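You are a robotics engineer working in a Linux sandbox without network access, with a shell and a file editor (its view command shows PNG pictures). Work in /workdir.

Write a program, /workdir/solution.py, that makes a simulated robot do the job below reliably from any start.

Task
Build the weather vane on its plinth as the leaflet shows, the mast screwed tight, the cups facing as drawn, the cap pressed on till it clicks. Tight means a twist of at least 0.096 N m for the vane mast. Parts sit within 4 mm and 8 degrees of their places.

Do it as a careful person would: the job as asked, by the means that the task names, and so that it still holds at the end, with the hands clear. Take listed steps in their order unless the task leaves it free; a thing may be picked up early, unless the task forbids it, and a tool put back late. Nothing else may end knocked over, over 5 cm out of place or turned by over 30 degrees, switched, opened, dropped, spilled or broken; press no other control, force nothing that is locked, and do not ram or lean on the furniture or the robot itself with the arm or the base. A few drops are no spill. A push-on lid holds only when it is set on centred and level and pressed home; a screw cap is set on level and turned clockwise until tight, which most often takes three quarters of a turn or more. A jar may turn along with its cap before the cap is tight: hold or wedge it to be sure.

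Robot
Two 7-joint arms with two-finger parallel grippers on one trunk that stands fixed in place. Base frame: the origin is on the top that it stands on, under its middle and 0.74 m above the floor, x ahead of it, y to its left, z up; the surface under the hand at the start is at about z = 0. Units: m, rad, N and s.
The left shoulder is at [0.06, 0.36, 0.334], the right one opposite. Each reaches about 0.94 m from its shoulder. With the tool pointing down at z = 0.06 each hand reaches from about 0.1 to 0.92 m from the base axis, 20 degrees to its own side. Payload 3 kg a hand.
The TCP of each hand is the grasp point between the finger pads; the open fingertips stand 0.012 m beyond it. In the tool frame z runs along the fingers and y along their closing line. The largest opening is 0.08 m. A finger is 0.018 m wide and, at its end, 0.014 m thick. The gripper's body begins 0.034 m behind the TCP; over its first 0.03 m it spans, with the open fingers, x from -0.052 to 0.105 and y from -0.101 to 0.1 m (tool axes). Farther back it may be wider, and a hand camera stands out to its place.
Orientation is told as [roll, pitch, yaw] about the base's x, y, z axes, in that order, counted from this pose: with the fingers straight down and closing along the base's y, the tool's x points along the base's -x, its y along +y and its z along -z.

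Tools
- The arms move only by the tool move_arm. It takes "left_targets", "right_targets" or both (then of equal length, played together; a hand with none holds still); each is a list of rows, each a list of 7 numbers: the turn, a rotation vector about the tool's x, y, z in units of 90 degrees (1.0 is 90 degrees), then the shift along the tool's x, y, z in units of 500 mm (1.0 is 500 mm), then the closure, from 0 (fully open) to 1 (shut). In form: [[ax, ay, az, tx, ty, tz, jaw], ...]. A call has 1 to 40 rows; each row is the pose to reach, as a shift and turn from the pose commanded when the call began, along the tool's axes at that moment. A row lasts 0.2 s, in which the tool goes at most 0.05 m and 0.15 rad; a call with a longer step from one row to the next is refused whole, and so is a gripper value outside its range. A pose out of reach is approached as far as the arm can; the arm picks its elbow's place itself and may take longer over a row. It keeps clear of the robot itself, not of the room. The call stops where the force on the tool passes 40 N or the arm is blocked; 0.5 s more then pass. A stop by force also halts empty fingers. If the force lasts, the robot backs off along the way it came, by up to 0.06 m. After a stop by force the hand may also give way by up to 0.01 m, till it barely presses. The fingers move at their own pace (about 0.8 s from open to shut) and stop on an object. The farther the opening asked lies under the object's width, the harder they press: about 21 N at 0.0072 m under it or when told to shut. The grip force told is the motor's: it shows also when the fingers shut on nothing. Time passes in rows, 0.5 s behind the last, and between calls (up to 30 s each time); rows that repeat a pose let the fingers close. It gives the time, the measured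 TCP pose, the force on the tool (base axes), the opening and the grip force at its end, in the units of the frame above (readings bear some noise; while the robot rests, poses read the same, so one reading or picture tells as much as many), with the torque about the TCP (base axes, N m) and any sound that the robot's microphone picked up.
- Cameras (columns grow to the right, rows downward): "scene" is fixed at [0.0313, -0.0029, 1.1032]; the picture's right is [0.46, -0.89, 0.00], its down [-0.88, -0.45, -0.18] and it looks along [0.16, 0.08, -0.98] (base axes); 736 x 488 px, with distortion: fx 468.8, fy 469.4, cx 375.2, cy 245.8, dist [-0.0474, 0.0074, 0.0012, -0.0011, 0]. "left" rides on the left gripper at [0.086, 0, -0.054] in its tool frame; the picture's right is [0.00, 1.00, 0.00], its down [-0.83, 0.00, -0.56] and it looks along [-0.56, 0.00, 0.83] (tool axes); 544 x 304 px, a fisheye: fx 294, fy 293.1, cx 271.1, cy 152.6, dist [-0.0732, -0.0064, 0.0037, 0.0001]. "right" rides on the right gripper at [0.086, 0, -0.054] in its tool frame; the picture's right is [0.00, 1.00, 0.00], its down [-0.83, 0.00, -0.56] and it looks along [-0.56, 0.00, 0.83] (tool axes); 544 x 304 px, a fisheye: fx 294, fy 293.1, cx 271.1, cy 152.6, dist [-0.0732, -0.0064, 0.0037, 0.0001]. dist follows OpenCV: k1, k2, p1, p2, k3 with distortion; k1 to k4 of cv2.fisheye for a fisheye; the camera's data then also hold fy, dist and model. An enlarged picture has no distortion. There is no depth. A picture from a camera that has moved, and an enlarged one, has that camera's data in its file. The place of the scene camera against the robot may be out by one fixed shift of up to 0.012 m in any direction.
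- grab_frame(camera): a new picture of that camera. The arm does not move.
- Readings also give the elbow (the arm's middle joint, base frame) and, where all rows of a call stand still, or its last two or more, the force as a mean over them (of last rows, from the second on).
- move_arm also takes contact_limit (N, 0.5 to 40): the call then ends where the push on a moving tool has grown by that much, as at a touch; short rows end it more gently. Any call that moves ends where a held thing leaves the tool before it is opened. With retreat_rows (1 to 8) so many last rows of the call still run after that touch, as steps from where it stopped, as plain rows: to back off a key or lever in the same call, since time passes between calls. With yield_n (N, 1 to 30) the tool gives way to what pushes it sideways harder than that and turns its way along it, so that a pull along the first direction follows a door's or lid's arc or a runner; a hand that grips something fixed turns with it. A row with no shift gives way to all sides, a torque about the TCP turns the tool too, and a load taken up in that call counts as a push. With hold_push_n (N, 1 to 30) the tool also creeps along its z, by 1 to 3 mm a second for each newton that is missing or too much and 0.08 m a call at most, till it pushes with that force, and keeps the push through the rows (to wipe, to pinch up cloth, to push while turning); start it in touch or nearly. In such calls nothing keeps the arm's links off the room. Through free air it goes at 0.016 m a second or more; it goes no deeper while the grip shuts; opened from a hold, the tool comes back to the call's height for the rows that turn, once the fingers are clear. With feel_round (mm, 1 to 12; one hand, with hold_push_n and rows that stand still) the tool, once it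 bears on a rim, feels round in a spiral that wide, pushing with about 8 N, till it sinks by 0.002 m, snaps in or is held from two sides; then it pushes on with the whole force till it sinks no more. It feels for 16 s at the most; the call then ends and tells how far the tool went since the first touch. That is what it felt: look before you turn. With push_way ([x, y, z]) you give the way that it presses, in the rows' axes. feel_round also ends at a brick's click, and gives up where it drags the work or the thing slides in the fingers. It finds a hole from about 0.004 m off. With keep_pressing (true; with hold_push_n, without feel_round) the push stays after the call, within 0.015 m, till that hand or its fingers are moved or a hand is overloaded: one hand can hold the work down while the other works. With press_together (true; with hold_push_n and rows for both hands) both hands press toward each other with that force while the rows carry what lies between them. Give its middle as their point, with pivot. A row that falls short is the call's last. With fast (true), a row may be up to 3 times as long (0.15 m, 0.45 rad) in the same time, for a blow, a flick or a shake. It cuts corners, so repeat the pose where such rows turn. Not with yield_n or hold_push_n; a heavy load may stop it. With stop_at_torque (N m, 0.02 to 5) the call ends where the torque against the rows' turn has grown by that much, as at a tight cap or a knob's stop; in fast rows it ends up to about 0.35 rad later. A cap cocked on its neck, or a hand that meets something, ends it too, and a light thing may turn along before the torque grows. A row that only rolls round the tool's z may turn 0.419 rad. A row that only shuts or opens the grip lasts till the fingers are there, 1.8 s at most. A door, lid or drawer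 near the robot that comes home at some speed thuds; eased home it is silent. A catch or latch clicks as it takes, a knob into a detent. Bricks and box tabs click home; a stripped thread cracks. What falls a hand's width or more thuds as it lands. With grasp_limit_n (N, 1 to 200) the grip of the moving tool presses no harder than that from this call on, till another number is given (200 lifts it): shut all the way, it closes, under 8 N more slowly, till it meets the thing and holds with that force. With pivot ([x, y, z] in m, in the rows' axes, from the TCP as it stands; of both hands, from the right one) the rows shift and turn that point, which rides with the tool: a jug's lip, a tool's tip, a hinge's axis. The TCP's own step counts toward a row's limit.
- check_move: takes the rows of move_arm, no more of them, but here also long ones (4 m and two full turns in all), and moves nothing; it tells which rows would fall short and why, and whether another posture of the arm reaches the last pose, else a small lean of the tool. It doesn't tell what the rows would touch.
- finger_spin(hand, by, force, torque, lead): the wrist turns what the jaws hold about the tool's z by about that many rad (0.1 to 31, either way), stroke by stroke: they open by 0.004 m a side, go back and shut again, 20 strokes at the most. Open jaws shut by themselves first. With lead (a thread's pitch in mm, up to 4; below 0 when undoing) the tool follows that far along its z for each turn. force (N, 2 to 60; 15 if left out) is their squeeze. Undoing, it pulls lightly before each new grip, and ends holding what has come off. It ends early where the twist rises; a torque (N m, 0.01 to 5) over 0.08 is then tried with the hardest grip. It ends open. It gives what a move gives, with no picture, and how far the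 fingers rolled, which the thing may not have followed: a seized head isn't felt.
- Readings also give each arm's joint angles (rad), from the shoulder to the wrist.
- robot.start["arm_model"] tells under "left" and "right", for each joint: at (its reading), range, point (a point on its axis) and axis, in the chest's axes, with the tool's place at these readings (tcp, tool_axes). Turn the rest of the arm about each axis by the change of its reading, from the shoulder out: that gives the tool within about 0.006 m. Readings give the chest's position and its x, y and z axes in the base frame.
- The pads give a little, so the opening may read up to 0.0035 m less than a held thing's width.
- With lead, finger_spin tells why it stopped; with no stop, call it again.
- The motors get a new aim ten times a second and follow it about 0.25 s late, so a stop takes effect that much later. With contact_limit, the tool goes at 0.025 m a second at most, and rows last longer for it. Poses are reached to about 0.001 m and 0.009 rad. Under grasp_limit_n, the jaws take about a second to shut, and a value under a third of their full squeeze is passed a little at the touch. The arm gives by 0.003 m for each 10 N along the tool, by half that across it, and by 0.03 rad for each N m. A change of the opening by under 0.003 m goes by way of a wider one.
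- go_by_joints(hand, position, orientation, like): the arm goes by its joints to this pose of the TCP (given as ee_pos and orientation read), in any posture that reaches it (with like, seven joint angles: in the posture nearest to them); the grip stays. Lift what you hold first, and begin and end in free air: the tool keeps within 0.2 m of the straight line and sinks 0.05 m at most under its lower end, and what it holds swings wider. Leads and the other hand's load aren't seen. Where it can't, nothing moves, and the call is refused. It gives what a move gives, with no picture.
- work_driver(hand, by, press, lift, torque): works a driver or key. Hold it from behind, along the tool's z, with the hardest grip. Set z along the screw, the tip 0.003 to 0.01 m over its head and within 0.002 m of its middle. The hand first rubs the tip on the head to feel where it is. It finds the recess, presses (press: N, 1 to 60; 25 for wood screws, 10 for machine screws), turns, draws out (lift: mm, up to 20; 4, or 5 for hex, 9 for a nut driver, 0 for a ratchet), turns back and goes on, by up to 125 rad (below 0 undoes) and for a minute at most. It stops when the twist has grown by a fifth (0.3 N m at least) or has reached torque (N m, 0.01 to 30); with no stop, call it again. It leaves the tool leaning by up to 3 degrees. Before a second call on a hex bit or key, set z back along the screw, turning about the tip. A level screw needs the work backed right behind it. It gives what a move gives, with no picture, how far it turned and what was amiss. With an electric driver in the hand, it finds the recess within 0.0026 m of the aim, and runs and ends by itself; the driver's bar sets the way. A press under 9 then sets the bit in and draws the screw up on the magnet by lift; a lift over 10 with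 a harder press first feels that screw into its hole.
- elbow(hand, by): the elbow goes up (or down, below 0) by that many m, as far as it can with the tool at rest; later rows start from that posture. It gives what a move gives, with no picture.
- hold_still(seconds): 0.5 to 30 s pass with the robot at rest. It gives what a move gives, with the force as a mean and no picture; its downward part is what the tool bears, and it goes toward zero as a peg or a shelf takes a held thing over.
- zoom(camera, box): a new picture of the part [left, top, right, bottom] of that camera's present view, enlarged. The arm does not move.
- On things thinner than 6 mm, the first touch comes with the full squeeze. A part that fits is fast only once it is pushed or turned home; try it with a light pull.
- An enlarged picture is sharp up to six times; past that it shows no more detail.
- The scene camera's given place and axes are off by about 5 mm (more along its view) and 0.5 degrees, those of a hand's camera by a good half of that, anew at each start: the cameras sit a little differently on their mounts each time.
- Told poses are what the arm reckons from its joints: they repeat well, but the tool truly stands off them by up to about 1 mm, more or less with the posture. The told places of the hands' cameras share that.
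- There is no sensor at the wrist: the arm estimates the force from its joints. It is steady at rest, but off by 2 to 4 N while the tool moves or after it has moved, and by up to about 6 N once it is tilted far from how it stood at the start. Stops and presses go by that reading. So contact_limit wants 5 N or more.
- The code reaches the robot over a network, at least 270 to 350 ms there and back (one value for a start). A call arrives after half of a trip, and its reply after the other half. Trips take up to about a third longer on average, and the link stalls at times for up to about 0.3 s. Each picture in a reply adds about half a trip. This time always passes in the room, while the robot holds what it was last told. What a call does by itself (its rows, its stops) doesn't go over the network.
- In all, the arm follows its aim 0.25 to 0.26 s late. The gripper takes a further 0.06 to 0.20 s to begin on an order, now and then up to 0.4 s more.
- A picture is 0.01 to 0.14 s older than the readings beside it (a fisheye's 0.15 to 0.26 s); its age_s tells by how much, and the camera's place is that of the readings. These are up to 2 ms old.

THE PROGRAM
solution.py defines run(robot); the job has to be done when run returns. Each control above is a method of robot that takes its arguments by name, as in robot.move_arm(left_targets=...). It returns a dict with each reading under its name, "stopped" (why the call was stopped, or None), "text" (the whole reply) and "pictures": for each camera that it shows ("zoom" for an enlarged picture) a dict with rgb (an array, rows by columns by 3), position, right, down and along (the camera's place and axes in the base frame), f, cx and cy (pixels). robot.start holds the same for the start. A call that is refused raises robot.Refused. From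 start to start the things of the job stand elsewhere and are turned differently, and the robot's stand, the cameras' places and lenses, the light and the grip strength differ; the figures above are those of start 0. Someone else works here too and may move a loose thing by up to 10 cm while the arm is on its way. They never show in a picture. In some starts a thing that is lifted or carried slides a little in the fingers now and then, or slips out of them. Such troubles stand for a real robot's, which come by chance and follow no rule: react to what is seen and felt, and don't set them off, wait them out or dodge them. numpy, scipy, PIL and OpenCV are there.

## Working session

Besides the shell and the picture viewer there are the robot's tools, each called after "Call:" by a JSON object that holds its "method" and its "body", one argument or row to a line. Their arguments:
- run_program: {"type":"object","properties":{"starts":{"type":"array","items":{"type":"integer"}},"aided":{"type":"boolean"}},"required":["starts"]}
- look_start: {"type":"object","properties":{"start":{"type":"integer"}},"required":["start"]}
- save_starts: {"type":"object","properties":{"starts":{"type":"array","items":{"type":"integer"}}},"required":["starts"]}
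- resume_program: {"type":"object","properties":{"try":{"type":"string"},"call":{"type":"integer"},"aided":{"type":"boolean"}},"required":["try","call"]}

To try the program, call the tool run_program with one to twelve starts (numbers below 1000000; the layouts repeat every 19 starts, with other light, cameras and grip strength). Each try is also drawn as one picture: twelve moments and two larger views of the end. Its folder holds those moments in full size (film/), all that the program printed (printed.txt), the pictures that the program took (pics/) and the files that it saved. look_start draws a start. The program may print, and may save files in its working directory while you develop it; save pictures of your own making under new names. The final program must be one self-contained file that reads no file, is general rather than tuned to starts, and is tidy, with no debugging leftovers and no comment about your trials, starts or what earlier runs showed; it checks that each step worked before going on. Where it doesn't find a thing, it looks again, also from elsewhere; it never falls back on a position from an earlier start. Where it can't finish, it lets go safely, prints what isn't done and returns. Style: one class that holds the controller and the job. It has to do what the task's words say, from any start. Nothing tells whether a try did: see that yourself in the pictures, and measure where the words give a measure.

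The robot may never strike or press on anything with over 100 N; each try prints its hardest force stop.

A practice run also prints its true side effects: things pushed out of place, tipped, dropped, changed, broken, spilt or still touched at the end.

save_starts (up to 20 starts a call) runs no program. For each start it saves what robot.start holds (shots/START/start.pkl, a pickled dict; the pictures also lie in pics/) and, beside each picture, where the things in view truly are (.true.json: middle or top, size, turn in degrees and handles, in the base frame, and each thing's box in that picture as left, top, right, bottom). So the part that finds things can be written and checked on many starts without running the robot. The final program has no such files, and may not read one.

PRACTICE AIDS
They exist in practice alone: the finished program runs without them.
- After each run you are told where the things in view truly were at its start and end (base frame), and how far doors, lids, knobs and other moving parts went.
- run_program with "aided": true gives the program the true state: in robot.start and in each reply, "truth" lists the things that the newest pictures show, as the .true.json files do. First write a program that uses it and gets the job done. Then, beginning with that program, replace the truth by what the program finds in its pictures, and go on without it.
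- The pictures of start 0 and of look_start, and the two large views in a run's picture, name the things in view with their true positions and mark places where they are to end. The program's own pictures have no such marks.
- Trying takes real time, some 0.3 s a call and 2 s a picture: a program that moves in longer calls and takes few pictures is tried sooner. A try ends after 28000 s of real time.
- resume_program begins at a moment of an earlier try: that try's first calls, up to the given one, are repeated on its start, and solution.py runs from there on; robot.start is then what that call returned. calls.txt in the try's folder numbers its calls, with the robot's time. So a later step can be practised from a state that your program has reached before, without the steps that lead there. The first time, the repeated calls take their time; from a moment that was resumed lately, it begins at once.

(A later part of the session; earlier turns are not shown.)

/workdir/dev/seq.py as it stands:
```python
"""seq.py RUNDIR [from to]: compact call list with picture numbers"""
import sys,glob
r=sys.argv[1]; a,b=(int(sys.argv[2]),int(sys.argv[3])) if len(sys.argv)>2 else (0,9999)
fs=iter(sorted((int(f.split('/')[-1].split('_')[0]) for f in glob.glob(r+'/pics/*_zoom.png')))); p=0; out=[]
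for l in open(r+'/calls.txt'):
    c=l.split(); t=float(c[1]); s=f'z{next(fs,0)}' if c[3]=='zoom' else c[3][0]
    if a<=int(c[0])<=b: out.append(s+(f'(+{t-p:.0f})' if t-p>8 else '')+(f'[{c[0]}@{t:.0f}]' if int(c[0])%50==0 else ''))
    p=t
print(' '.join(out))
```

```bash
cd /workdir && sed -n 1,455p dev/p6_job.py
```

```text
# ----------------------------------------------------------------------------------------------------- the job

TOOL_DOWN = np.diag([-1.0, 1.0, -1.0])
COMPASS = ('red', 'green', 'blue', 'yellow')  # north, west, south, east: anticlockwise from above
SPINDLE_TIP = 192 * MM
APPROACH = 0.06
SWEEP = PI / 6
PITCH = 1.0 * MM
PLATES = ('tile', 'fin', 'head')
CORNERS = box(2, 2, 2)

# How far a thing may be off from where it is expected: as a rule, and after a mishap.
RESTING = slack(3, 0.4, 5, 1), slack(6, 6, 12, 3), slack(6, 14, 14, 6)
HELD = slack(1.2, 2, 2), slack(4, 8, 8)
SEATED = slack(1, 1.5, 2, 1.5), slack(2, 4, 8, 4), slack(4, 10, 12, 9)
SWAYING = slack(0.8, 2.5, 1.2), slack(1, 4, 2), slack(1, 4, 7)
FIXED = slack(1, 0.3, 1), slack(2, 0.8, 2, 1.5)
# How far the two hands' cameras may disagree.
PARALLAX = slack(1, 0.14, 0.14)
# How a held part may have slid: down by so much, and round the closing line by so much.
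SLIDES = [(0.012, 0), (0.024, 0)] + [(0.003, way * turn) for turn in (0.3, 0.6, 0.9, 1.2) for way in (1, -1)]


def make_thing(name, colour, base=None, place=(0, 0, 0), yaw=0.0, entry=None, proud=0):
    """A thing of the kit with its seat on another one.

    It first meets that one `entry` above the seat, and stays `proud` of it until it is screwed or pressed home.
    """
    m, local = KIT[name], yawed(yaw, np.array(place) * MM)
    seat = Record(base=base, local=local, entry=entry or m.peg or SPINDLE_TIP - local[2, 3], proud=proud * MM,
                  rough=False)
    return Record(name=name, colour=colour, model=m, seat=seat, spins=name in ('shaft', 'cross'), built=base is None,
                  T=None, doubtful=False, handy=None, spot=None, lay=None)


def leaflet(plinth):
    """The steps of the leaflet.  Each is a list of parts, which may go on in any order."""
    quarters = [k * PI / 2 for k in range(4)]
    mast = make_thing('mast', 'wood', plinth, entry=11.2 * MM, proud=4)
    shaft = make_thing('shaft', 'wood', mast, (0, 0, 98.5), -PI / 2)
    cross = make_thing('cross', 'wood', mast, (0, 0, 160.5))
    return [[mast],
            [make_thing('tile', colour, plinth, rot(Z * way) @ (53, 0, 0), way + PI / 2)
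             for way, colour in zip(quarters, COMPASS)],
            [make_thing('bead', 'white', mast, (0, 0, 84.5))],
            [shaft],
            [make_thing('fin', 'blue', shaft, (-80, 0, 16)), make_thing('head', 'red', shaft, (80, 0, 16))],
            [make_thing('spacer', 'black', mast, (0, 0, 118.5))],
            [cross],
            [make_thing('cup', colour, cross, rot(Z * way) @ (66, 0, 10), way - PI / 2)
             for way, colour in zip(quarters, ('white', 'white', 'white', 'red'))],
            [make_thing('cap', 'black', mast, (0, 0, 184.3), proud=1)]]


def among(thing, things):
    return any(thing is other for other in things)


def levelled(T):
    return yawed(heading(T[:3, 0]), T[:3, 3])


class VaneBuilder:
    """The controller and the job.  A move that goes wrong raises RuntimeError, and the step is taken up again."""

    def __init__(self, robot):
        self.robot, self.reading = robot, robot.start
        self.hands = [self.make_hand('left', 1), self.make_hand('right', -1)]
        self.hands[0].other, self.hands[1].other = self.hands[::-1]
        self.plinth = make_thing('plinth', 'brown')
        self.steps = leaflet(self.plinth)
        self.parts = [part for step in self.steps for part in step]
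        self.board = Record(model=BOARD, T=pose((0.3, 0, 0.02)), built=True)
        self.walls = np.array([0.72, 0.53])
        self.stand = as_balls([(-0.01, 0, z) for z in np.arange(0, 1, 0.04)] + [(0.04, 0, 0.04)], 0.06)
        self.fixtures, self.free, self.pins = self.stand, np.zeros((0, 3)), None
        self.unsure, self.clicked, self.tried, self.suspect = True, False, None, None
        self.failures, self.mishaps, self.screwed = [], 0, 0.0
        self.random = np.random.default_rng(0)
        self.read()

    def make_hand(self, name, side):
        start = self.robot.start
        picture = start['pictures'][name]
        hand = Record(name=name, side=side, arm=make_arm(start['arm_model'][name], np.array(start['chest position'])),
                      lens=picture, aim=self.told_pose(name), closure=0.0, load=None, grasp=None, trail=[],
                      refused=[], work=None, square=False, calibrated=False)
        hand.mount = hand.told_mount = inv(hand.aim) @ camera_pose(picture)
        hand.rest = pose((0.36, 0.38 * side, 0.52), TOOL_DOWN @ rot(Y * 0.25))
        hand.rest_q = inverse(hand.arm, hand.rest)[0][0]
        return hand

    @property
    def floor(self):
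        return 0.03 if self.plinth.T is None else self.plinth.T[2, 3] - PLINTH_HEIGHT

    def ground(self, points):
        """The height of the table, the board or the plinth under each point."""
        if self.plinth.T is None:
            return self.floor
        return (self.floor + PLINTH_HEIGHT * lies_over(self.plinth, points)
                - BOARD_HEIGHT * ~lies_over(self.board, points))

    def place(self, seat):
        """The pose of a seat, also of one on a part that is still to be built in."""
        return (seat.base.T if seat.base.built else self.place(seat.base.seat)) @ seat.local

    def goal(self, seat):
        """The pose of a seat, as if what it is on did not lean."""
        T = self.place(seat)
        return pose(T[:3, 3], (levelled(T @ inv(seat.local)) @ seat.local)[:3, :3])

    # ------------------------------------------------------------------------------------------------- the steps

    def build(self):
        """Takes the leaflet's steps, and then sees once more to the arrow and the rotor, which turn freely."""
        steps = self.steps + [step for step in self.steps if step[0].seat.base.spins]
        try:
            while steps:
                self.take_step(steps[0])
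                del steps[0]
        except (RuntimeError, self.robot.Refused) as trouble:
            print(f'Stopped, as {trouble}.')
        self.withdraw()
        left = [f'the {part.colour} {part.name}' for part in self.parts if not part.built]
        left += [f'facing the {part.name}' for part in self.parts if part.built and abs(self.askew(part)) > 0.05]
        left += [f'checking the {step[0].name}' for step in steps[:1] if all(part.built for part in step)]
        print(f'Not done: {", ".join(left)}.' if left else 'The weather vane is built.')

    def take_step(self, step):
        self.failures, self.mishaps = [], 0
        self.unsure |= any(part.T is None or part.doubtful for part in self.parts if not part.built)
        for _ in range(100):
            try:
                if self.advance(step):
                    return
            except (RuntimeError, self.robot.Refused) as trouble:
                self.mishaps += 1 if self.tried else 4
                if self.mishaps > 14 + 2 * len(step):
                    raise
                print(f'Trying again, as {trouble}.')
                if self.tried:
                    self.failures.append((self.tried.hand, self.tried.q))
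                    self.suspect = self.tried.part
                self.unsure = True
        raise RuntimeError('the step makes no headway')

    def advance(self, step):
        """Makes the next move of a step, and tells whether that ended it."""
        self.tried = None
        for hand in self.hands:
            self.back_off(hand)
        holder = next((hand for hand in self.hands if hand.load), None)
        waiting = [part for part in step if not part.built]
        if holder:
            self.deliver(holder, among(holder.load, waiting))
        elif self.unsure:
            self.survey()
        elif waiting:
            self.pick(self.next_pick(waiting))
        else:
            finish = {'mast': self.tighten, 'fin': self.true_up, 'cup': self.true_up, 'cap': self.press_home}
            if step[0].name in finish:
                finish[step[0].name](*step)
            return True
        return False

    def next_pick(self, waiting):
        """A way to take a part that will be hard to get at later, else one of the step, else one in its way."""
        loose = [part for part in self.parts if not part.built and part.T is not None]
        later = [part for part in loose if part.name not in PLATES and not among(part, waiting)]
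        waiting = [part for part in waiting if part.T is not None]
        for part in later:
            if part.handy is None:
                part.handy = self.will_be_handy(part, part.T)
        plans = itertools.chain((self.plan_aside(part) for part in later if not part.handy),
                                (self.plan(part, part.seat, self.surroundings(part), spare)
                                 for spare in (4.5 * MM, 2.5 * MM) for part in waiting),
                                (self.plan_aside(part, anyhow) for anyhow in (False, True) for part in waiting),
                                (self.plan_aside(part) for part in loose for other in waiting
                                 if part is not other and norm((part.T - other.T)[:3, 3]) < 0.12))
        plan = next(filter(None, plans), None)
        if not plan:
            raise RuntimeError('no part of it can be reached' if waiting else 'a part is not to be seen')
        return plan[0]

    def deliver(self, hand, due):
        """Sets the held part into its seat if it is due and the grip suits; else stands it on the board."""
        part = hand.load
        self.inspect(hand, part, HELD)
        option = self.plan_held(hand, part.seat) if due and not part.spot else None
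        if option:
            self.set_in(option)
        else:
            self.set_aside(hand)

    def withdraw(self):
        """Puts down what a hand still holds, and takes both hands clear."""
        for hand in sorted(self.hands * 2, key=lambda hand: hand.load is None):
            try:
                self.back_off(hand)
                if hand.load:
                    self.set_aside(hand)
                self.travel(hand, hand.rest, hand.rest_q)
            except (RuntimeError, self.robot.Refused) as trouble:
                print(f'The {hand.name} hand is not clear yet, as {trouble}.')

    # ---------------------------------------------------------------------------------------------- handling parts

    def go_to(self, option):
        """Takes the hand to where an option begins."""
        hand, self.tried = option.hand, option
        self.make_room(option)
        if not hand.load:
            self.open(hand, option.opening)
        self.travel(hand, option.start, option.start_q)
        hand.work = option
        if option.seat:
            hand.grasp = hand.grasp @ inv(option.same)
            self.read()

    def reach_for(self, option, leeways):
        """Takes a close look at the part, then brings the fingers to it.  By a flat one they feel for the ground."""
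        hand, part, expected = option.hand, option.part, option.part.T
        self.go_to(option)
        if not self.inspect(hand, part, leeways):
            raise RuntimeError(f'the {part.name} is not where it was')
        if gap_between(part.model, expected, part.T) > 0.015:
            raise RuntimeError(f'the {part.name} has moved')
        T = part.T @ inv(expected) @ option.T
        room = self.headroom(T, hand_model(round(option.opening / MM)).boxes)
        if np.ptp(part.model.corners @ part.T[2, :3]) > 0.012:
            self.move(hand, shifted(T, Z * max(0, 0.7 * MM - room)), pace=8 * MM)
            if norm((hand.T - hand.aim)[:3, 3]) > 4 * MM:
                raise RuntimeError(f'the fingers met something by the {part.name}')
        else:
            self.move(hand, shifted(T, Z * (5 * MM - room)), pace=8 * MM)
            self.move(hand, shifted(T, -Z * (4 * MM + room)), pace=0.7 * MM, contact_limit=7)
            self.move(hand, shifted(hand.aim, Z * 0.5 * MM))

    def pick(self, option):
        hand, part = option.hand, option.part
        self.reach_for(option, RESTING)
        self.open(hand, 0)
        if not max(2 * MM, option.grip.width - 8 * MM) < hand.opening < option.grip.width + 2.5 * MM:
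            raise RuntimeError(f'the fingers missed the {part.name}')
        hand.load, hand.grasp, part.lay = part, inv(hand.T) @ part.T, part.T
        hand.square = part.name != 'cup' and abs(option.grip.T[2, 1]) < 0.01
        self.clicked = False
        self.move(hand, shifted(hand.aim, Z * 0.012), shifted(hand.aim, Z * 0.05), pace=0.01)
        hand.work = None

    def holding(self, hand, T):
        """The pose of the tool that holds its part at T."""
        tool = T @ inv(hand.grasp)
        if norm(rotvec((inv(tool) @ hand.T)[:3, :3])) > 0.25:
            raise RuntimeError(f'the {hand.load.name} has slid in the fingers')
        return tool

    def let_go(self, hand):
        """Opens the fingers and draws them back."""
        hand.load = None
        self.open(hand, hand.work.opening)
        back = -hand.aim[:3, 2]
        self.move(hand, shifted(hand.aim, 0.01 * back), shifted(hand.aim, APPROACH * back), pace=0.015)
        hand.work = None

    def back_off(self, hand):
        """Takes a hand whose work was broken off straight up into free air."""
        option, hand.work = hand.work, None
        if option:
            if not hand.load:
                self.open(hand, option.opening)
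            rise = max(option.start[2, 3], option.T[2, 3] + 0.04) - hand.T[2, 3]
            if rise > 0:
                self.move(hand, shifted(hand.aim, Z * rise), pace=8 * MM)

    def set_aside(self, hand):
        """Stands the held part where it will be handy, else on any free spot; at worst as it lay or as it hangs."""
        part = hand.load
        spots = itertools.chain(self.spots(part), self.spots(part, anyhow=True),
                                self.spots(part, anyhow=True, makeshifts=[-part.lay[2, :3], hand.grasp[2, :3]]))
        option = next(filter(None, (self.plan_held(hand, spot) for spot in spots)), None)
        part.spot = part.handy = None
        if not option:
            raise RuntimeError(f'there is no place for the {part.name}')
        self.go_to(option)
        self.inspect(hand, part, HELD)
        T = self.holding(hand, option.own)
        self.move(hand, shifted(T, Z * 0.012), pace=0.015)
        self.move(hand, shifted(T, -Z * 1.5 * MM), pace=MM, contact_limit=8)
        self.move(hand, shifted(hand.T, Z * 0.8 * MM))  # a part that is let go under load tips over
        part.T = option.own
        self.let_go(hand)
        if not self.inspect(hand, part, RESTING):
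            raise RuntimeError(f'the {part.name} did not stay where it was put')

    def set_in(self, option):
        """Sets the held part into its seat, watched by the other hand, and sees that it stays there."""
        hand, part, seat = option.hand, option.part, option.seat
        self.go_to(option)
        self.post_watcher(option)
        self.find_hole(hand, part)
        rest = max(option.drop, seat.proud)
        for beyond in 1.5 * MM, 3 * MM, 4.5 * MM:
            level = (self.unloaded(seat.base) @ seat.local)[2, 3] + rest
            reach = max(0, (hand.aim @ hand.grasp)[2, 3] - level + beyond)
            self.move(hand, shifted(hand.aim, -Z * reach), pace=max(1.5 * MM, reach / 20), contact_limit=10)
            self.watch(hand, part)
            if self.height(part) < rest + 2.5 * MM:
                break
        else:
            raise RuntimeError(f'the {part.name} sticks on its way in')
        self.turn_true(hand, seat.base)
        self.let_go(hand)
        self.check_seated(hand, part, seat.proud)

    def check_seated(self, hand, part, proud=0.0):
        part.T, part.built = shifted(self.place(part.seat), Z * proud), True
        part.built = self.watch(hand, part) and self.sits(part)
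        if not part.built:
            raise RuntimeError(f'the {part.name} does not sit right')

    def find_hole(self, hand, part):
        """Pecks at the seat, correcting after each peck and spiralling out, until the part's tip is in."""
        entry, tip, lag = part.seat.entry, -Z * part.model.peg, np.zeros(3)
        for peck in range(20):
            if not self.watch(hand, part):
                raise RuntimeError(f'the {part.name} is not to be seen at its seat')
            if self.height(part) < entry - 2 * MM:
                return
            lag += (apply(hand.aim @ hand.grasp, tip) - apply(part.T, tip) - lag) * (0.5, 0.5, 0)
            spiral = 0.4 * MM * np.sqrt(max(0, peck - 2)) * rot(Z * 2.4 * peck)[:, 0]
            aim = self.holding(hand, shifted(self.goal(part.seat), Z * entry + lag + spiral))
            above = shifted(aim, Z * 6 * MM)
            if peck:
                lift = shifted(hand.aim, Z * (above - hand.aim)[2, 3])
                self.move(hand, lift, above, above, shifted(aim, -Z * 3.5 * MM), pace=2.5 * MM)
            else:
                self.move(hand, shifted(aim, Z * 0.012), above, pace=5 * MM)
        raise RuntimeError(f'the {part.name} does not go in')

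    def height(self, part):
        return (inv(self.place(part.seat)) @ part.T)[2, 3]

    def sits(self, part):
        off = inv(self.place(part.seat)) @ part.T
        for same in part.model.same:
            T = off @ same
            error = angle(T[:3, 2], Z) if len(part.model.same) >= 12 else norm(rotvec(T[:3, :3]))
            if error < 0.11 and norm(T[:3, 3] - Z * np.clip(T[2, 3], 0, part.seat.proud)) < 3.5 * MM:
                return True
        return False

    def askew(self, base):
        """How far the arrow or the rotor has to turn to face as drawn."""
        return wrap(heading(self.place(base.seat)[:3, 0]) - heading(base.T[:3, 0])) if base.spins else 0

    def turn_true(self, hand, base):
        """Turns the arrow or the rotor to face as drawn, by the part that the hand holds in it."""
        turn = np.clip(self.askew(base), -0.35, 0.35)
        if abs(turn) > 0.015:
            self.swing(hand, base.T[:3, 3], turn)
            self.carry(base, twisted(base.T, np.append(np.zeros(5), turn), base.T[:3, 3]))

    def swing(self, hand, point, turn):
        """Turns the tool about the upright through a point."""
        twists = np.linspace(0, (0, 0, 0, 0, 0, turn), 2 + int(abs(turn) / 0.04))[1:]
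        self.move(hand, *(twisted(hand.aim, twist, point) for twist in twists), pace=8 * MM)

    def true_up(self, *parts):
        """Sees that the arrow or the rotor, with these parts in it, faces as drawn."""
        base = parts[0].seat.base
        if abs(self.askew(base)) > 0.024 + 0.01 * self.mishaps:
            option = self.best_way(parts, lambda part: [grip for grip in part.model.grips if grip.cost < RESCUE])
            self.reach_for(option, SEATED)
            self.post_watcher(option)
            self.open(option.hand, 0)
            self.watch(option.hand, option.part)
            self.turn_true(option.hand, base)
            self.let_go(option.hand)
            self.check_seated(option.hand, option.part)
            if abs(self.askew(base)) > 0.024:
                raise RuntimeError(f'the {base.name} does not face as drawn')

    def best_way(self, parts, grips_of, roll=0):
        """The best way to bring a hand to one of some built parts; `roll` weighs room for the wrist to turn."""
        options = [option for hand, part in itertools.product(self.hands, parts)
                   for option in self.pickings(hand, part, grips_of(part), self.surroundings(part))]
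        for option in options:
            option.cost += roll * (option.q[6] - (option.hand.arm.low[6] + option.hand.arm.high[6]) / 2) ** 2
        plan = self.cheapest([[option] for option in options])
        if not plan:
            raise RuntimeError(f'the {parts[0].name} is out of reach')
        return plan[0]

    def tighten(self, mast):
        """Spins the mast down by its spindle, then turns it tight by the post, which gives the fingers more hold."""
        self.spin_down(mast)
        option = self.plan_sweep(mast)
        hand = option.hand
        self.reach_for(option, SEATED)
        for stroke in range(4):
            if stroke:
                self.swing(hand, mast.T[:3, 3], SWEEP)
            self.open(hand, 0, limit=28)
            self.swing(hand, mast.T[:3, 3], -SWEEP)
            self.open(hand, option.opening)
        self.let_go(hand)
        self.post_watcher(option)
        self.check_seated(hand, mast)
        if self.height(mast) > 1.8 * MM:
            self.screwed = mast.seat.proud - self.height(mast) - MM
            raise RuntimeError('the mast is not screwed home')
        mast.T = self.place(mast.seat)

    def spin_down(self, mast):
        """Spins the mast till it is down by its thread's length and resists, or till the fingers slip on it."""
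        option = self.best_way([mast], lambda part: grips([(0, 0, 173)], Y, 6, leans=[0]), roll=1)
        hand = option.hand
        self.reach_for(option, SEATED)
        for _ in range(7):
            turn = (mast.seat.proud - self.screwed) / PITCH * 2 * PI
            reply = self.call('finger_spin', hand=hand.name, by=np.clip(turn + 1.5, 1, 31), force=40, lead=PITCH / MM)
            hand.aim, hand.closure = hand.T, 1 - hand.opening / 0.08
            self.screwed += reply['fingers rolled'] / (2 * PI) * PITCH
            if turn - reply['fingers rolled'] < (1 if reply['stopped'] else -1):
                break
        else:
            raise RuntimeError('the mast binds on its thread')
        self.let_go(hand)
        mast.T = self.place(mast.seat)

    def press_home(self, cap):
        """Presses the cap with the shut fingertips, harder each time, until it has clicked and is right down."""
        option = self.best_way([cap], lambda part: grips([(0, 0, 33)], Y, 0, leans=[0]))
        hand = option.hand
        self.reach_for(option, SEATED)
        self.open(hand, 0)
        above = hand.aim
        for limit in 14, 25, 32:
            if limit < 30 or not self.clicked:
                self.move(hand, shifted(above, -Z * 0.02), pace=MM, contact_limit=limit)
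                self.move(hand, above, pace=5 * MM)
        self.let_go(hand)
        cap.built = self.inspect(hand, cap, SEATED) and self.sits(cap)
        if not (cap.built and self.clicked):
            raise RuntimeError('the cap has not clicked home')
        self.unsure = True

    # --------------------------------------------------------------------------------------------------- planning

    def plan(self, part, seat, balls, spare=4.5 * MM):
```

```bash
cd /workdir && ls runs/026_start116 runs/027_start116; tail -32 runs/026_start116/calls.txt | cut -c1-220; echo; cat runs/027_start116/printed.txt | cut -c1-300 | tail -30
```

```text
runs/026_start116:
calls.txt
film
film.png
pics
printed.txt
solution.py

runs/027_start116:
calls.txt
film
film.png
pics
printed.txt
solution.py
548 1079.4 s move_arm
549 1079.7 s zoom
550 1080.2 s zoom
551 1083.4 s move_arm
552 1085.3 s move_arm
553 1085.6 s zoom
554 1086.1 s zoom
555 1089.1 s move_arm
556 1090.2 s go_by_joints
557 1090.5 s zoom
558 1093.2 s move_arm
559 1094.6 s move_arm
560 1097.8 s move_arm
561 1098.9 s move_arm
562 1103.2 s move_arm
563 1104.2 s move_arm
564 1105.4 s move_arm
565 1107.3 s move_arm
566 1107.6 s zoom
567 1109.5 s move_arm
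568 1112.2 s go_by_joints
569 1114.4 s go_by_joints
570 1114.7 s zoom
571 1115.2 s zoom
572 1115.7 s zoom
573 1116.2 s zoom
574 1116.7 s zoom
575 1117.2 s zoom
576 1122.8 s go_by_joints
577 1124.9 s go_by_joints
578 1126.0 s go_by_joints
579 1127.0 s go_by_joints

before [('spindle cap', [0.305, 0.045, 0.238], {'tilt': 0, 'foot_top_z': [0.229, 0.247]})]
0.264
14 [0.3063, 0.0461, 0.2584] [1.1, -2.3, 0.4] ["left joints allow a turn about the tool's z of: [5.76, -0.698]", 'heard: snap', "stopped in row 13 (left hand): the force on the tool changed by as much as was asked; the commanded pose now lies on the row's line, as far along as the tool got"]
pressed [('spindle cap', [0.305, 0.045, 0.237], {'tilt': 0, 'foot_top_z': [0.228, 0.246]})]
   up [0.3063, 0.0462, 0.2636] ["left joints allow a turn about the tool's z of: [5.76, -0.698]"]
released [('spindle cap', [0.305, 0.045, 0.237], {'tilt': 0, 'foot_top_z': [0.228, 0.246]})]
25 [0.3062, 0.0461, 0.2584] [1.7, -1.2, 1.8] ["left joints allow a turn about the tool's z of: [5.76, -0.698]", "stopped in row 18 (left hand): the force on the tool changed by as much as was asked; the commanded pose now lies on the row's line, as far along as the tool got"]
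pressed [('spindle cap', [0.305, 0.045, 0.237], {'tilt': 0, 'foot_top_z': [0.228, 0.246]})]
   up [0.3057, 0.0465, 0.2631] ["left joints allow a turn about the tool's z of: [5.76, -0.698]"]
released [('spindle cap', [0.305, 0.045, 0.237], {'tilt': 0, 'foot_top_z': [0.228, 0.246]})]
32 [0.3064, 0.0462, 0.2583] [0.7, -0.4, 1.6] ["left joints allow a turn about the tool's z of: [5.76, -0.698]", "stopped in row 21 (left hand): the force on the tool changed by as much as was asked; the commanded pose now lies on the row's line, as far along as the tool got"]
pressed [('spindle cap', [0.305, 0.045, 0.237], {'tilt': 0, 'foot_top_z': [0.228, 0.246]})]
   up [0.3057, 0.0466, 0.2634] ["left joints allow a turn about the tool's z of: [5.76, -0.698]"]
released [('spindle cap', [0.305, 0.045, 0.237], {'tilt': 0, 'foot_top_z': [0.228, 0.246]})]
38 [0.3068, 0.0451, 0.2583] [1.9, -0.9, 3.6] ["left joints allow a turn about the tool's z of: [5.76, -0.698]", "stopped in row 23 (left hand): the force on the tool changed by as much as was asked; the commanded pose now lies on the row's line, as far along as the tool got"]
pressed [('spindle cap', [0.305, 0.045, 0.237], {'tilt': 0, 'foot_top_z': [0.228, 0.246]})]
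   up [0.3066, 0.0454, 0.2637] ["left joints allow a turn about the tool's z of: [5.76, -0.698]"]
released [('spindle cap', [0.305, 0.045, 0.237], {'tilt': 0, 'foot_top_z': [0.228, 0.246]})]
```

```bash
cd /workdir && ls dev dev/tmp dev/bak | head -120; cat dev/mk.sh; cat dev/final.sh; ls dev/harness* 2>/dev/null
```

```text
dev:
bak
bench.py
dims.py
e1.py
e2.py
e3.py
e4.py
e5.py
e6.py
edge.py
fake.py
final.sh
flat.py
harness.py
inj.py
kin.py
lg.py
lm.py
mk.sh
model.py
mont.py
p1_geom.py
p2_kit.py
p3_fit.py
p4_arm.py
p5_find.py
p6_job.py
reach.py
replay.py
scat.py
seq.py
st.py
sub.py
svy.py
tmp
x1.py
xlib.py

dev/bak:
final_020.py
harness.py
p1_geom.py
p2_kit.py
p3_fit.py
p4_arm.py
p5_find.py
p6_job.py
p6_job_c10.py
solution_024.py
solution_026.py

dev/tmp:
audit.py
cap.py
carry.py
cls.py
col.pkl
col.py
cups.py
cups2.py
d1.py
d2.py
d3.py
d4.py
d5.py
d6.py
det.py
f1.txt
f2.txt
fg.py
fg2.py
fpar.pkl
harness_old.py
he.pkl
he.py
he2.pkl
he2.py
mc.py
ovdata.py
p3_a.py
p6_b.py
p6_old.py
ph.py
prof.py
r1.py
r2.py
r3.py
r4.py
r5.py
r6.py
rt.py
sc.py
settle.py
t.py
t112.py
w1.py
w2.py
wc.py
wc2.py
wc3.py
why.py
wt.py
wt2.py
wt3.py
#!/bin/sh
# usage: mk.sh [extra fragments appended to class Dev]
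cd /workdir; cat dev/p1_geom.py dev/p2_kit.py dev/p3_fit.py dev/p4_arm.py $(ls dev/p5_*.py 2>/dev/null) dev/p6_job.py dev/harness.py "$@" > solution.py
printf '\n\ndef run(robot):\n    Dev(robot).build()\n' >> solution.py; python3 -c "import ast;ast.parse(open('/workdir/solution.py').read())"
#!/bin/sh
cd /workdir; cat dev/p1_geom.py dev/p2_kit.py dev/p3_fit.py dev/p4_arm.py dev/p5_find.py dev/p6_job.py > solution.py
printf '\n\ndef run(robot):\n    VaneBuilder(robot).build()\n' >> solution.py; python3 -c "import ast;ast.parse(open('/workdir/solution.py').read())"
dev/harness.py
```

```bash
cd /workdir && sed -n 1030,1110p dev/p6_job.py; python3 dev/seq.py runs/026_start119 | head -12 | cut -c1-1500
```

```text
    def in_view(hand, point):
        x, y, z = apply(inv(hand.T @ hand.mount), point)
        return abs(x) < 0.6 * z and -0.35 * z < y < 0.25 * z

    # -------------------------------------------------------------------------------------------------- the robot

    def told_pose(self, name):
        turn = Rotation.from_euler('xyz', self.reading[name + '_orientation']).as_matrix()
        return pose(self.reading[name + '_ee_pos'], turn @ TOOL_DOWN)

    def read(self):
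        for hand in self.hands:
            hand.q = np.array(self.reading[hand.name + '_joint angles'])
            hand.opening = max(0.0, self.reading[hand.name + '_opening'])
            self.locate(hand, self.told_pose(hand.name))

    @staticmethod
    def locate(hand, T):
        hand.T = T
        if hand.load:
            hand.load.T = T @ hand.grasp

    def call(self, control, **arguments):
        self.reading = getattr(self.robot, control)(**arguments)
        self.read()
        self.clicked |= 'snap' in self.reading['text'] or 'click' in self.reading['text']
        return self.reading

    def move(self, hand, *poses, pace=0.04, **options):
        """Moves the tool straight from pose to pose, by at most `pace` in a row."""
        rows, back = [], inv(hand.aim)
        last = np.zeros(6)
        for T in poses:
            relative = back @ T
            goal = np.concatenate([rotvec(relative[:3, :3]), relative[:3, 3]])
            count = int(max(norm((goal - last)[:3]) / 0.12, norm((goal - last)[3:]) / pace)) + 1
            rows += [[*(row[:3] / (PI / 2)), *(row[3:] / 0.5), hand.closure]
                     for row in np.linspace(last, goal, count + 1)[1:]]
            last = goal
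        reply = self.call('move_arm', **{hand.name + '_targets': np.array(rows).tolist()}, **options)
        return self.after_move(hand, poses[-1], reply, touching='contact_limit' in options)

    def after_move(self, hand, aim, reply, touching=False):
        """Keeps track of the commanded pose and of the load; tells whether the move ran to its end."""
        complete = not reply['stopped'] and 'out of reach' not in reply['text']
        hand.aim = aim if complete else hand.T
        if hand.load and hand.opening < 2 * MM:
            part, hand.load = hand.load, None
            part.T = part.lay
            raise RuntimeError(f'the {part.name} slipped out of the fingers')
        if not complete and not touching:
            raise RuntimeError(reply['stopped'] or 'a pose is out of reach')
        return complete

    def open(self, hand, opening, limit=200):
        if abs(hand.closure - (1 - opening / 0.08)) > 0.01:
            hand.closure = 1 - opening / 0.08
            self.move(hand, hand.aim, grasp_limit_n=limit)
g g z3 z4 z5 z7 z8 z9 z10 z11 z12 z13 g(+32) m g z18 m m m z23 g z26 m m m m m z33 g(+9) g m g g z41 m m m z46 g g g z52 m m m m m z59 m g[50@122] g z64 m m m z69 g m g g g z77 z78 m z80 z81 m z84 z85 m z87 z88 m m z92 z93 g g m g g z100 m f(+62) f(+46) m m m g g z111 m m m m m m m m m[100@321] m m m m m m m m m g z134 z135 m g g z140 m m m z144 g g g g g z151 z152 m z154 z155 m z157 z158 m z161 z162 m m z165 z166 m g g g z172 m m m z176 g[150@424] g g g g z183 z184 m z186 z187 m z189 z190 m z192 z193 m m z196 z197 m g z200 m m m z205 g g g g g g g z214 z215 m z217 z218 m z220 z221 m z223 z224 m m z227 z228 g g[200@513] m g g g z236 m m m z240 g g g z244 z245 m z247 z248 m z251 z252 m z254 z255 m m z258 z259 m g z262 m m m z266 g g g z271 z272 m z274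 z275 m z277 z278 m z280 z281 m m[250@593] z284 z285 m g g g z290 m m m z295 g g z298 z299 m z301 z302 m z304 z305 m z307 z308 m m z312 z313 m g g z317 m m m z321 g g z324 z325 m z327 z328 m z330 z331 m z334 z335 m[300@678] m z338 z339 g g m g g z345 m m m z349 g g m g z355 z356 m z358 z359 m z361 z362 m z364 z365 m z367 z368 m m z371 z372 g m g z376 m m m z381 g g g z385 z386 m z388[350@766] z389 m z391 z392 m z394 z395 m z397 z398 m m z401 z402 m g g z407 m m m z411 g g g g z416 z417 m z419 z420 m z422 z423 m z425 z426 m m z430 z431 g m g g z436 m m m z440[400@856] g g m g z445 z446 m z448 z449 m z451 z452 m z455 z456 m z458 z459 m m z462 z463 m g g g z468 m m m z472 g g g g m g z479 z480 m z482 z483 m z486 z487 m z489 z490 m z4
```

```bash
cd /workdir && cat dev/harness.py; cat dev/tmp/cap.py; ls dev/e*.py dev/x1.py | xargs wc -l; grep -l stop_at_torque -r dev runs/*/solution.py | head -20
```

```text
# ======================================================================= development harness (not part of the final)
import pickle, time, os, sys
from PIL import Image
NAMES={'north tile':('tile','red'),'east tile':('tile','yellow'),'south tile':('tile','blue'),'west tile':('tile','green'),'bearing bead':('bead','white'),
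 'arrow shaft':('shaft','wood'),'arrow head':('head','red'),'tail fin':('fin','blue'),'spacer tube':('spacer','black'),'rotor cross':('cross','wood'),
 'wind cup':('cup','white'),'vane mast':('mast','wood'),'spindle cap':('cap','black')}
def from_truth(t):
    name,colour=NAMES[t['name']]; m=KIT[name]; R=rot(Z*np.radians(t['yaw']-(90 if name=='cup' else 0)))
    return Record(name=name,colour=colour,model=m,T=pose(np.array(t['centre'])-R@m.middle,R),seat=None,tilt=t['tilt'])
def overlay(view,things,others=()):
    im=view.rgb.copy()
    for k,t in enumerate(things):
        _,px,_=edge_points(view,t,[o for o in (*things,*others) if o is not t],200)
        for u,v in px: cv2.circle(im,(int(round(u*8)),int(round(v*8))),6,[(0,255,255),(255,0,255)][k%2],-1,cv2.LINE_AA,3)
    return im[::-1,::-1]
def tilt_of(T): return np.degrees(angle(T[:3,2],Z))
def show_T(t): return f"{(apply(t.T,t.model.middle)/MM).round(1)} y{np.degrees(heading(t.T[:3,0])):.1f} t{tilt_of(t.T):.1f}"
class Dev(VaneBuilder):
    n=0; ncall=0; truth=()
    def __init__(s,robot):
        s.log=open('log.txt','w'); s.cpu=time.process_time()
        if 'arm_model' in robot.start and robot.start['clock']<0.1: super().__init__(robot)
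        else: s.resume(robot)
    def resume(s,robot):
        import glob
        for f in sorted(glob.glob('/workdir/runs/*/state_*.pkl'))[::-1]:
            if abs(float(f.split('_t')[-1][:-4])-robot.start['clock'])<0.35:
                d=pickle.load(open(f,'rb'))
                if all(norm(np.subtract(d['reading'][k],robot.start[k]))<0.002 for k in('left_ee_pos','right_ee_pos')): break
        else: raise SystemExit('no state')
        s.__dict__.update(d); s.robot=robot; s.reading=robot.start; s.board.model=BOARD
        fresh=[p for st in leaflet(make_thing('plinth','brown')) for p in st]
        for t,n in zip(s.parts,fresh):
            t.seat.local,t.seat.entry,t.seat.proud=n.seat.local,n.seat.entry,n.seat.proud
            for k,v in vars(n).items(): vars(t).setdefault(k,v)
        for t in(s.plinth,*s.parts): t.model=KIT[t.name]
        for h in s.hands: vars(h).setdefault('refused',[]); vars(h).setdefault('square',bool(h.load) and h.load.name!='cup')
        for k,v in dict(mishaps=0,screwed=0.0,suspect=None,pins=np.zeros((0,4))).items(): vars(s).setdefault(k,v)
        s.read(); s.note('resumed',f)
        while len(s.steps)>1 and s.steps[0][0].name!=s.step_name: del s.steps[0]
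    def save(s):
        ms=[(t,t.model) for t in(s.plinth,s.board,*s.parts)]
        for t,_ in ms: t.model=None
        d={k:v for k,v in s.__dict__.items() if k not in('robot','log','cpu','tried','fits')}; d['reading']={k:v for k,v in s.reading.items() if k!='pictures'}
        pickle.dump(d,open(f"state_{s.ncall:04d}_t{s.last_clock:.1f}.pkl",'wb'))
        for t,m in ms: t.model=m
    last_clock=0
    def advance(s,step):
        s.step_name=step[0].name; s.note('== advance',step[0].name,'call',s.ncall,'load',[h.load and h.load.name for h in s.hands],'unsure' if s.unsure else '')
        if not any(h.work for h in s.hands) and s.ncall: s.save()
        try: return super().advance(step)
        except (RuntimeError,s.robot.Refused) as e: s.note('!! TROUBLE',e); raise
        except Exception as e:
            import traceback; s.note('!! CRASH',traceback.format_exc()); raise
    def note(s,*a,views=None,things=None,others=()):
        tag=''
        if views:
            s.n+=1; tag=f'#{s.n:03d}'
            ims=[overlay(v,things,others) for v in views]
            if len(ims)>3: ims=[np.vstack(ims[k::len(ims)//2]) for k in range(len(ims)//2)] if len(ims)%2==0 else ims
            H=max(i.shape[0] for i in ims)
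            Image.fromarray(np.hstack([np.pad(i,((0,H-i.shape[0]),(0,0),(0,0))) for i in ims])).save(f'v{s.n:03d}.jpg',quality=88)
            pickle.dump(dict(views=[(v.T,v.f,v.centre,cv2.imencode('.jpg',v.rgb,[1,97])[1]) for v in views],things=[(getattr(getattr(t,'thing',t),'name',''),t.T) for t in things],
               hands=[(h.T,h.opening) for h in s.hands],world=[(t.name,t.T) for t in s.known()]),open(f'v{s.n:03d}.pkl','wb'))
        print(f"{s.reading['clock']:6.1f}",tag,*a,file=s.log,flush=True)
    def call(s,control,**k):
        cpu=time.process_time()-s.cpu; s.ncall+=1
        try: r=super().call(control,**k)
        except s.robot.Refused as e: s.note('REFUSED',control,e); raise
        s.cpu=time.process_time(); s.last_clock=r['clock']
        h=k.get('hand') or ('left' if 'left_targets' in k else 'right')
        extra=[l for l in r['text'].split('\n') if not l.startswith(('left_','right_','clock','chest','truth')) and 'joints allow' not in l and 'so far' not in l and 'head pan' not in l]
        s.note('  ',s.ncall,control[:4],h[0],r[h+'_ee_pos'],r[h+'_orientation'],'F',r[h+'_wrist_force'],'op',r[h+'_opening'],r[h+'_gripper_force'],
               {a:b for a,b in k.items() if a not in('hand','position','orientation','like','left_targets','right_targets','grasp_limit_n')} or '',
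               'dq %.2f'%np.abs(np.array(k['like'])-r[h+'_joint angles']).max() if 'like' in k else '','cpu %.1f'%cpu if cpu>1.5 else '',*extra)
        return r
    def zoom(s,hand,frame):
        s.ncall+=1
        r=s.robot.zoom(camera=hand.name,box=[int(v) for v in frame]); p=r['pictures']['zoom']; s.last_clock=r.get('clock',s.last_clock)
        s.truth=r.get('truth',[])+[t for t in s.truth if t.get('at')==s.reading['clock']]
        for t in s.truth: t['at']=s.reading['clock']
        s.locate(hand,camera_pose(p)@inv(hand.told_mount))
        return make_view(p['rgb'],hand.T@hand.mount,p['f'],p['cx'],p['cy'])
    def against(s,x):
        mid=apply(x.T,x.model.middle)
        c=[t for t in s.truth if NAMES.get(t['name'],[0])[0]==x.name and norm(t['centre']-mid)<0.03]
        if not c: return ''
        t=min(c,key=lambda t:norm(t['centre']-mid))
        return f"| err {((mid-t['centre'])/MM).round(1)} true y{t['yaw']-(90 if x.name=='cup' else 0):.0f} t{t['tilt']}"
    def measure(s,views,thing,lee):
        t=super().measure(views,thing,lee); t.kind={id(RESTING):'rest',id(HELD):'held',id(SEATED):'seat',id(FIXED):'fix',id(SWAYING):'sway'}[id(lee)]; t.before=thing.T
        s.fits=[t]+getattr(s,'fits',[]); return t
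    def report(s):
        trials,s.fits=s.fits,[]
        for k,tr in enumerate(trials):
            t=tr.thing; views=tr.views; off=f"d{norm(apply(t.T,t.model.middle)-apply(tr.before,t.model.middle))/MM:.1f}/{np.degrees(norm(rotvec((inv(t.T)@tr.before)[:3,:3]))):.0f}"
            if len(views)>1 and k==0: off+=f" off {(apply(inv(s.place(t.seat))@t.T,-Z*t.model.peg)/MM+Z*t.model.peg/MM).round(1)}"
            s.note('M',t.name,tr.kind,f"m{tr.match:.2f}{'W'*round(tr.handicap/0.04)}",show_T(t),off,s.against(t),views=views if k==0 else None,things=trials,others=s.hand_models()+s.known(*(x.thing for x in trials)))
    def inspect(s,*a): r=super().inspect(*a); s.report(); return r
    def watch(s,*a): r=super().watch(*a); s.report(); return r
    def find_turn(s,*a): super().find_turn(*a); t=s.fits.pop(0); s.note('M',t.thing.name,'turn',f'm{t.match:.2f}',show_T(t.thing),s.against(t.thing))
    def calibrate(s,hand):
        m=hand.mount; super().calibrate(hand); s.note('cal',hand.name,hand.calibrated,((hand.mount-m)[:3,3]/MM).round(1),np.degrees(rotvec((inv(m)@hand.mount)[:3,:3])).round(2))
    def map_board(s,views):
        super().map_board(views); s.note('survey',len(views),'free',len(s.free),views=views[-6:],things=s.known(),others=s.hand_models())
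        for t in(s.plinth,*s.parts):
            if t.T is None: s.note('   S MISSING',t.colour,t.name)
            elif not t.built or t is s.plinth: s.note('   S',t.colour,t.name,show_T(t),s.against(t))
    def look_closer(s,part,found):
        s.closer=[]; T=part.T; c=time.process_time(); super().look_closer(part,found); vs,s.closer=s.closer,None
        s.note('   CLOSER',part.colour,part.name,show_T(part),f'moved {gap_between(part.model,T,part.T)/MM:.0f} cpu{time.process_time()-c:.0f}',s.against(part),views=vs,things=[part])
    closer=None
    def look(s,*a):
        v=super().look(*a)
        if s.closer is not None: s.closer.append(v)
        return v
    def go_to(s,o):
        s.note('option',o.part.colour,o.part.name,o.hand.name,'to',o.seat and getattr(o.seat.base,'name','board'),f"w{o.grip.width/MM:.0f} tilt{np.degrees(angle(o.T[:3,2],-Z)):.0f} cost{o.cost:.1f} drop{o.drop/MM:.0f}",'at',(o.T[:3,3]/MM).round())
        super().go_to(o)
    def post_watcher(s,o):
        super().post_watcher(o); w=o.hand.other; d=s.place(o.part.seat)[:3,3]-(w.T@w.mount)[:3,3]
        s.note('watcher',w.name,f'dist {norm(d):.2f} way {np.degrees(heading(d)):.0f} down {np.degrees(np.arcsin(-unit(d)[2])):.0f}')
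import sys; sys.argv=sys.argv[:1]+sys.argv[1:]
__name__='x'; exec(open('/workdir/dev/fake.py').read())
os.chdir('/tmp')
def allok(opts):
    ok=[]
    for o in opts:
        while o.checks and np.isfinite(o.cost): o.cost+=o.checks.pop()(o)
        if np.isfinite(o.cost): ok.append(o)
    return ok
for n in map(int,sys.argv[1:]):
    d=Off(Fake(n)); d.c0=0; d.survey(); cap=d.parts[-1]
    print('start',n,'yc',d.board.T[1,3].round(3),'handy',d.will_be_handy(cap,cap.T))
    for p in d.parts[:-1]: p.T=d.place(p.seat); p.built=True
    for h in d.hands:
        opts=d.pickings(h,cap,cap.model.grips,d.surroundings(cap)); ok=allok(opts)
        print(' ',h.name,len(opts),'ok',len(ok),[f"t{np.degrees(angle(o.T[:3,2],-Z)):.0f} c{o.cost:.1f} gap{d.gaps(h,o.postures,hand_model(round(o.opening/MM)).boxes,o.balls).min()/MM:.0f}" for o in sorted(ok,key=lambda o:o.cost)[:6]])
   52 dev/e1.py
   30 dev/e2.py
   21 dev/e3.py
   18 dev/e4.py
   25 dev/e5.py
   28 dev/e6.py
   36 dev/edge.py
   20 dev/x1.py
  230 total
dev/e4.py
dev/e3.py
runs/005_start14/solution.py
runs/006_start14/solution.py
```

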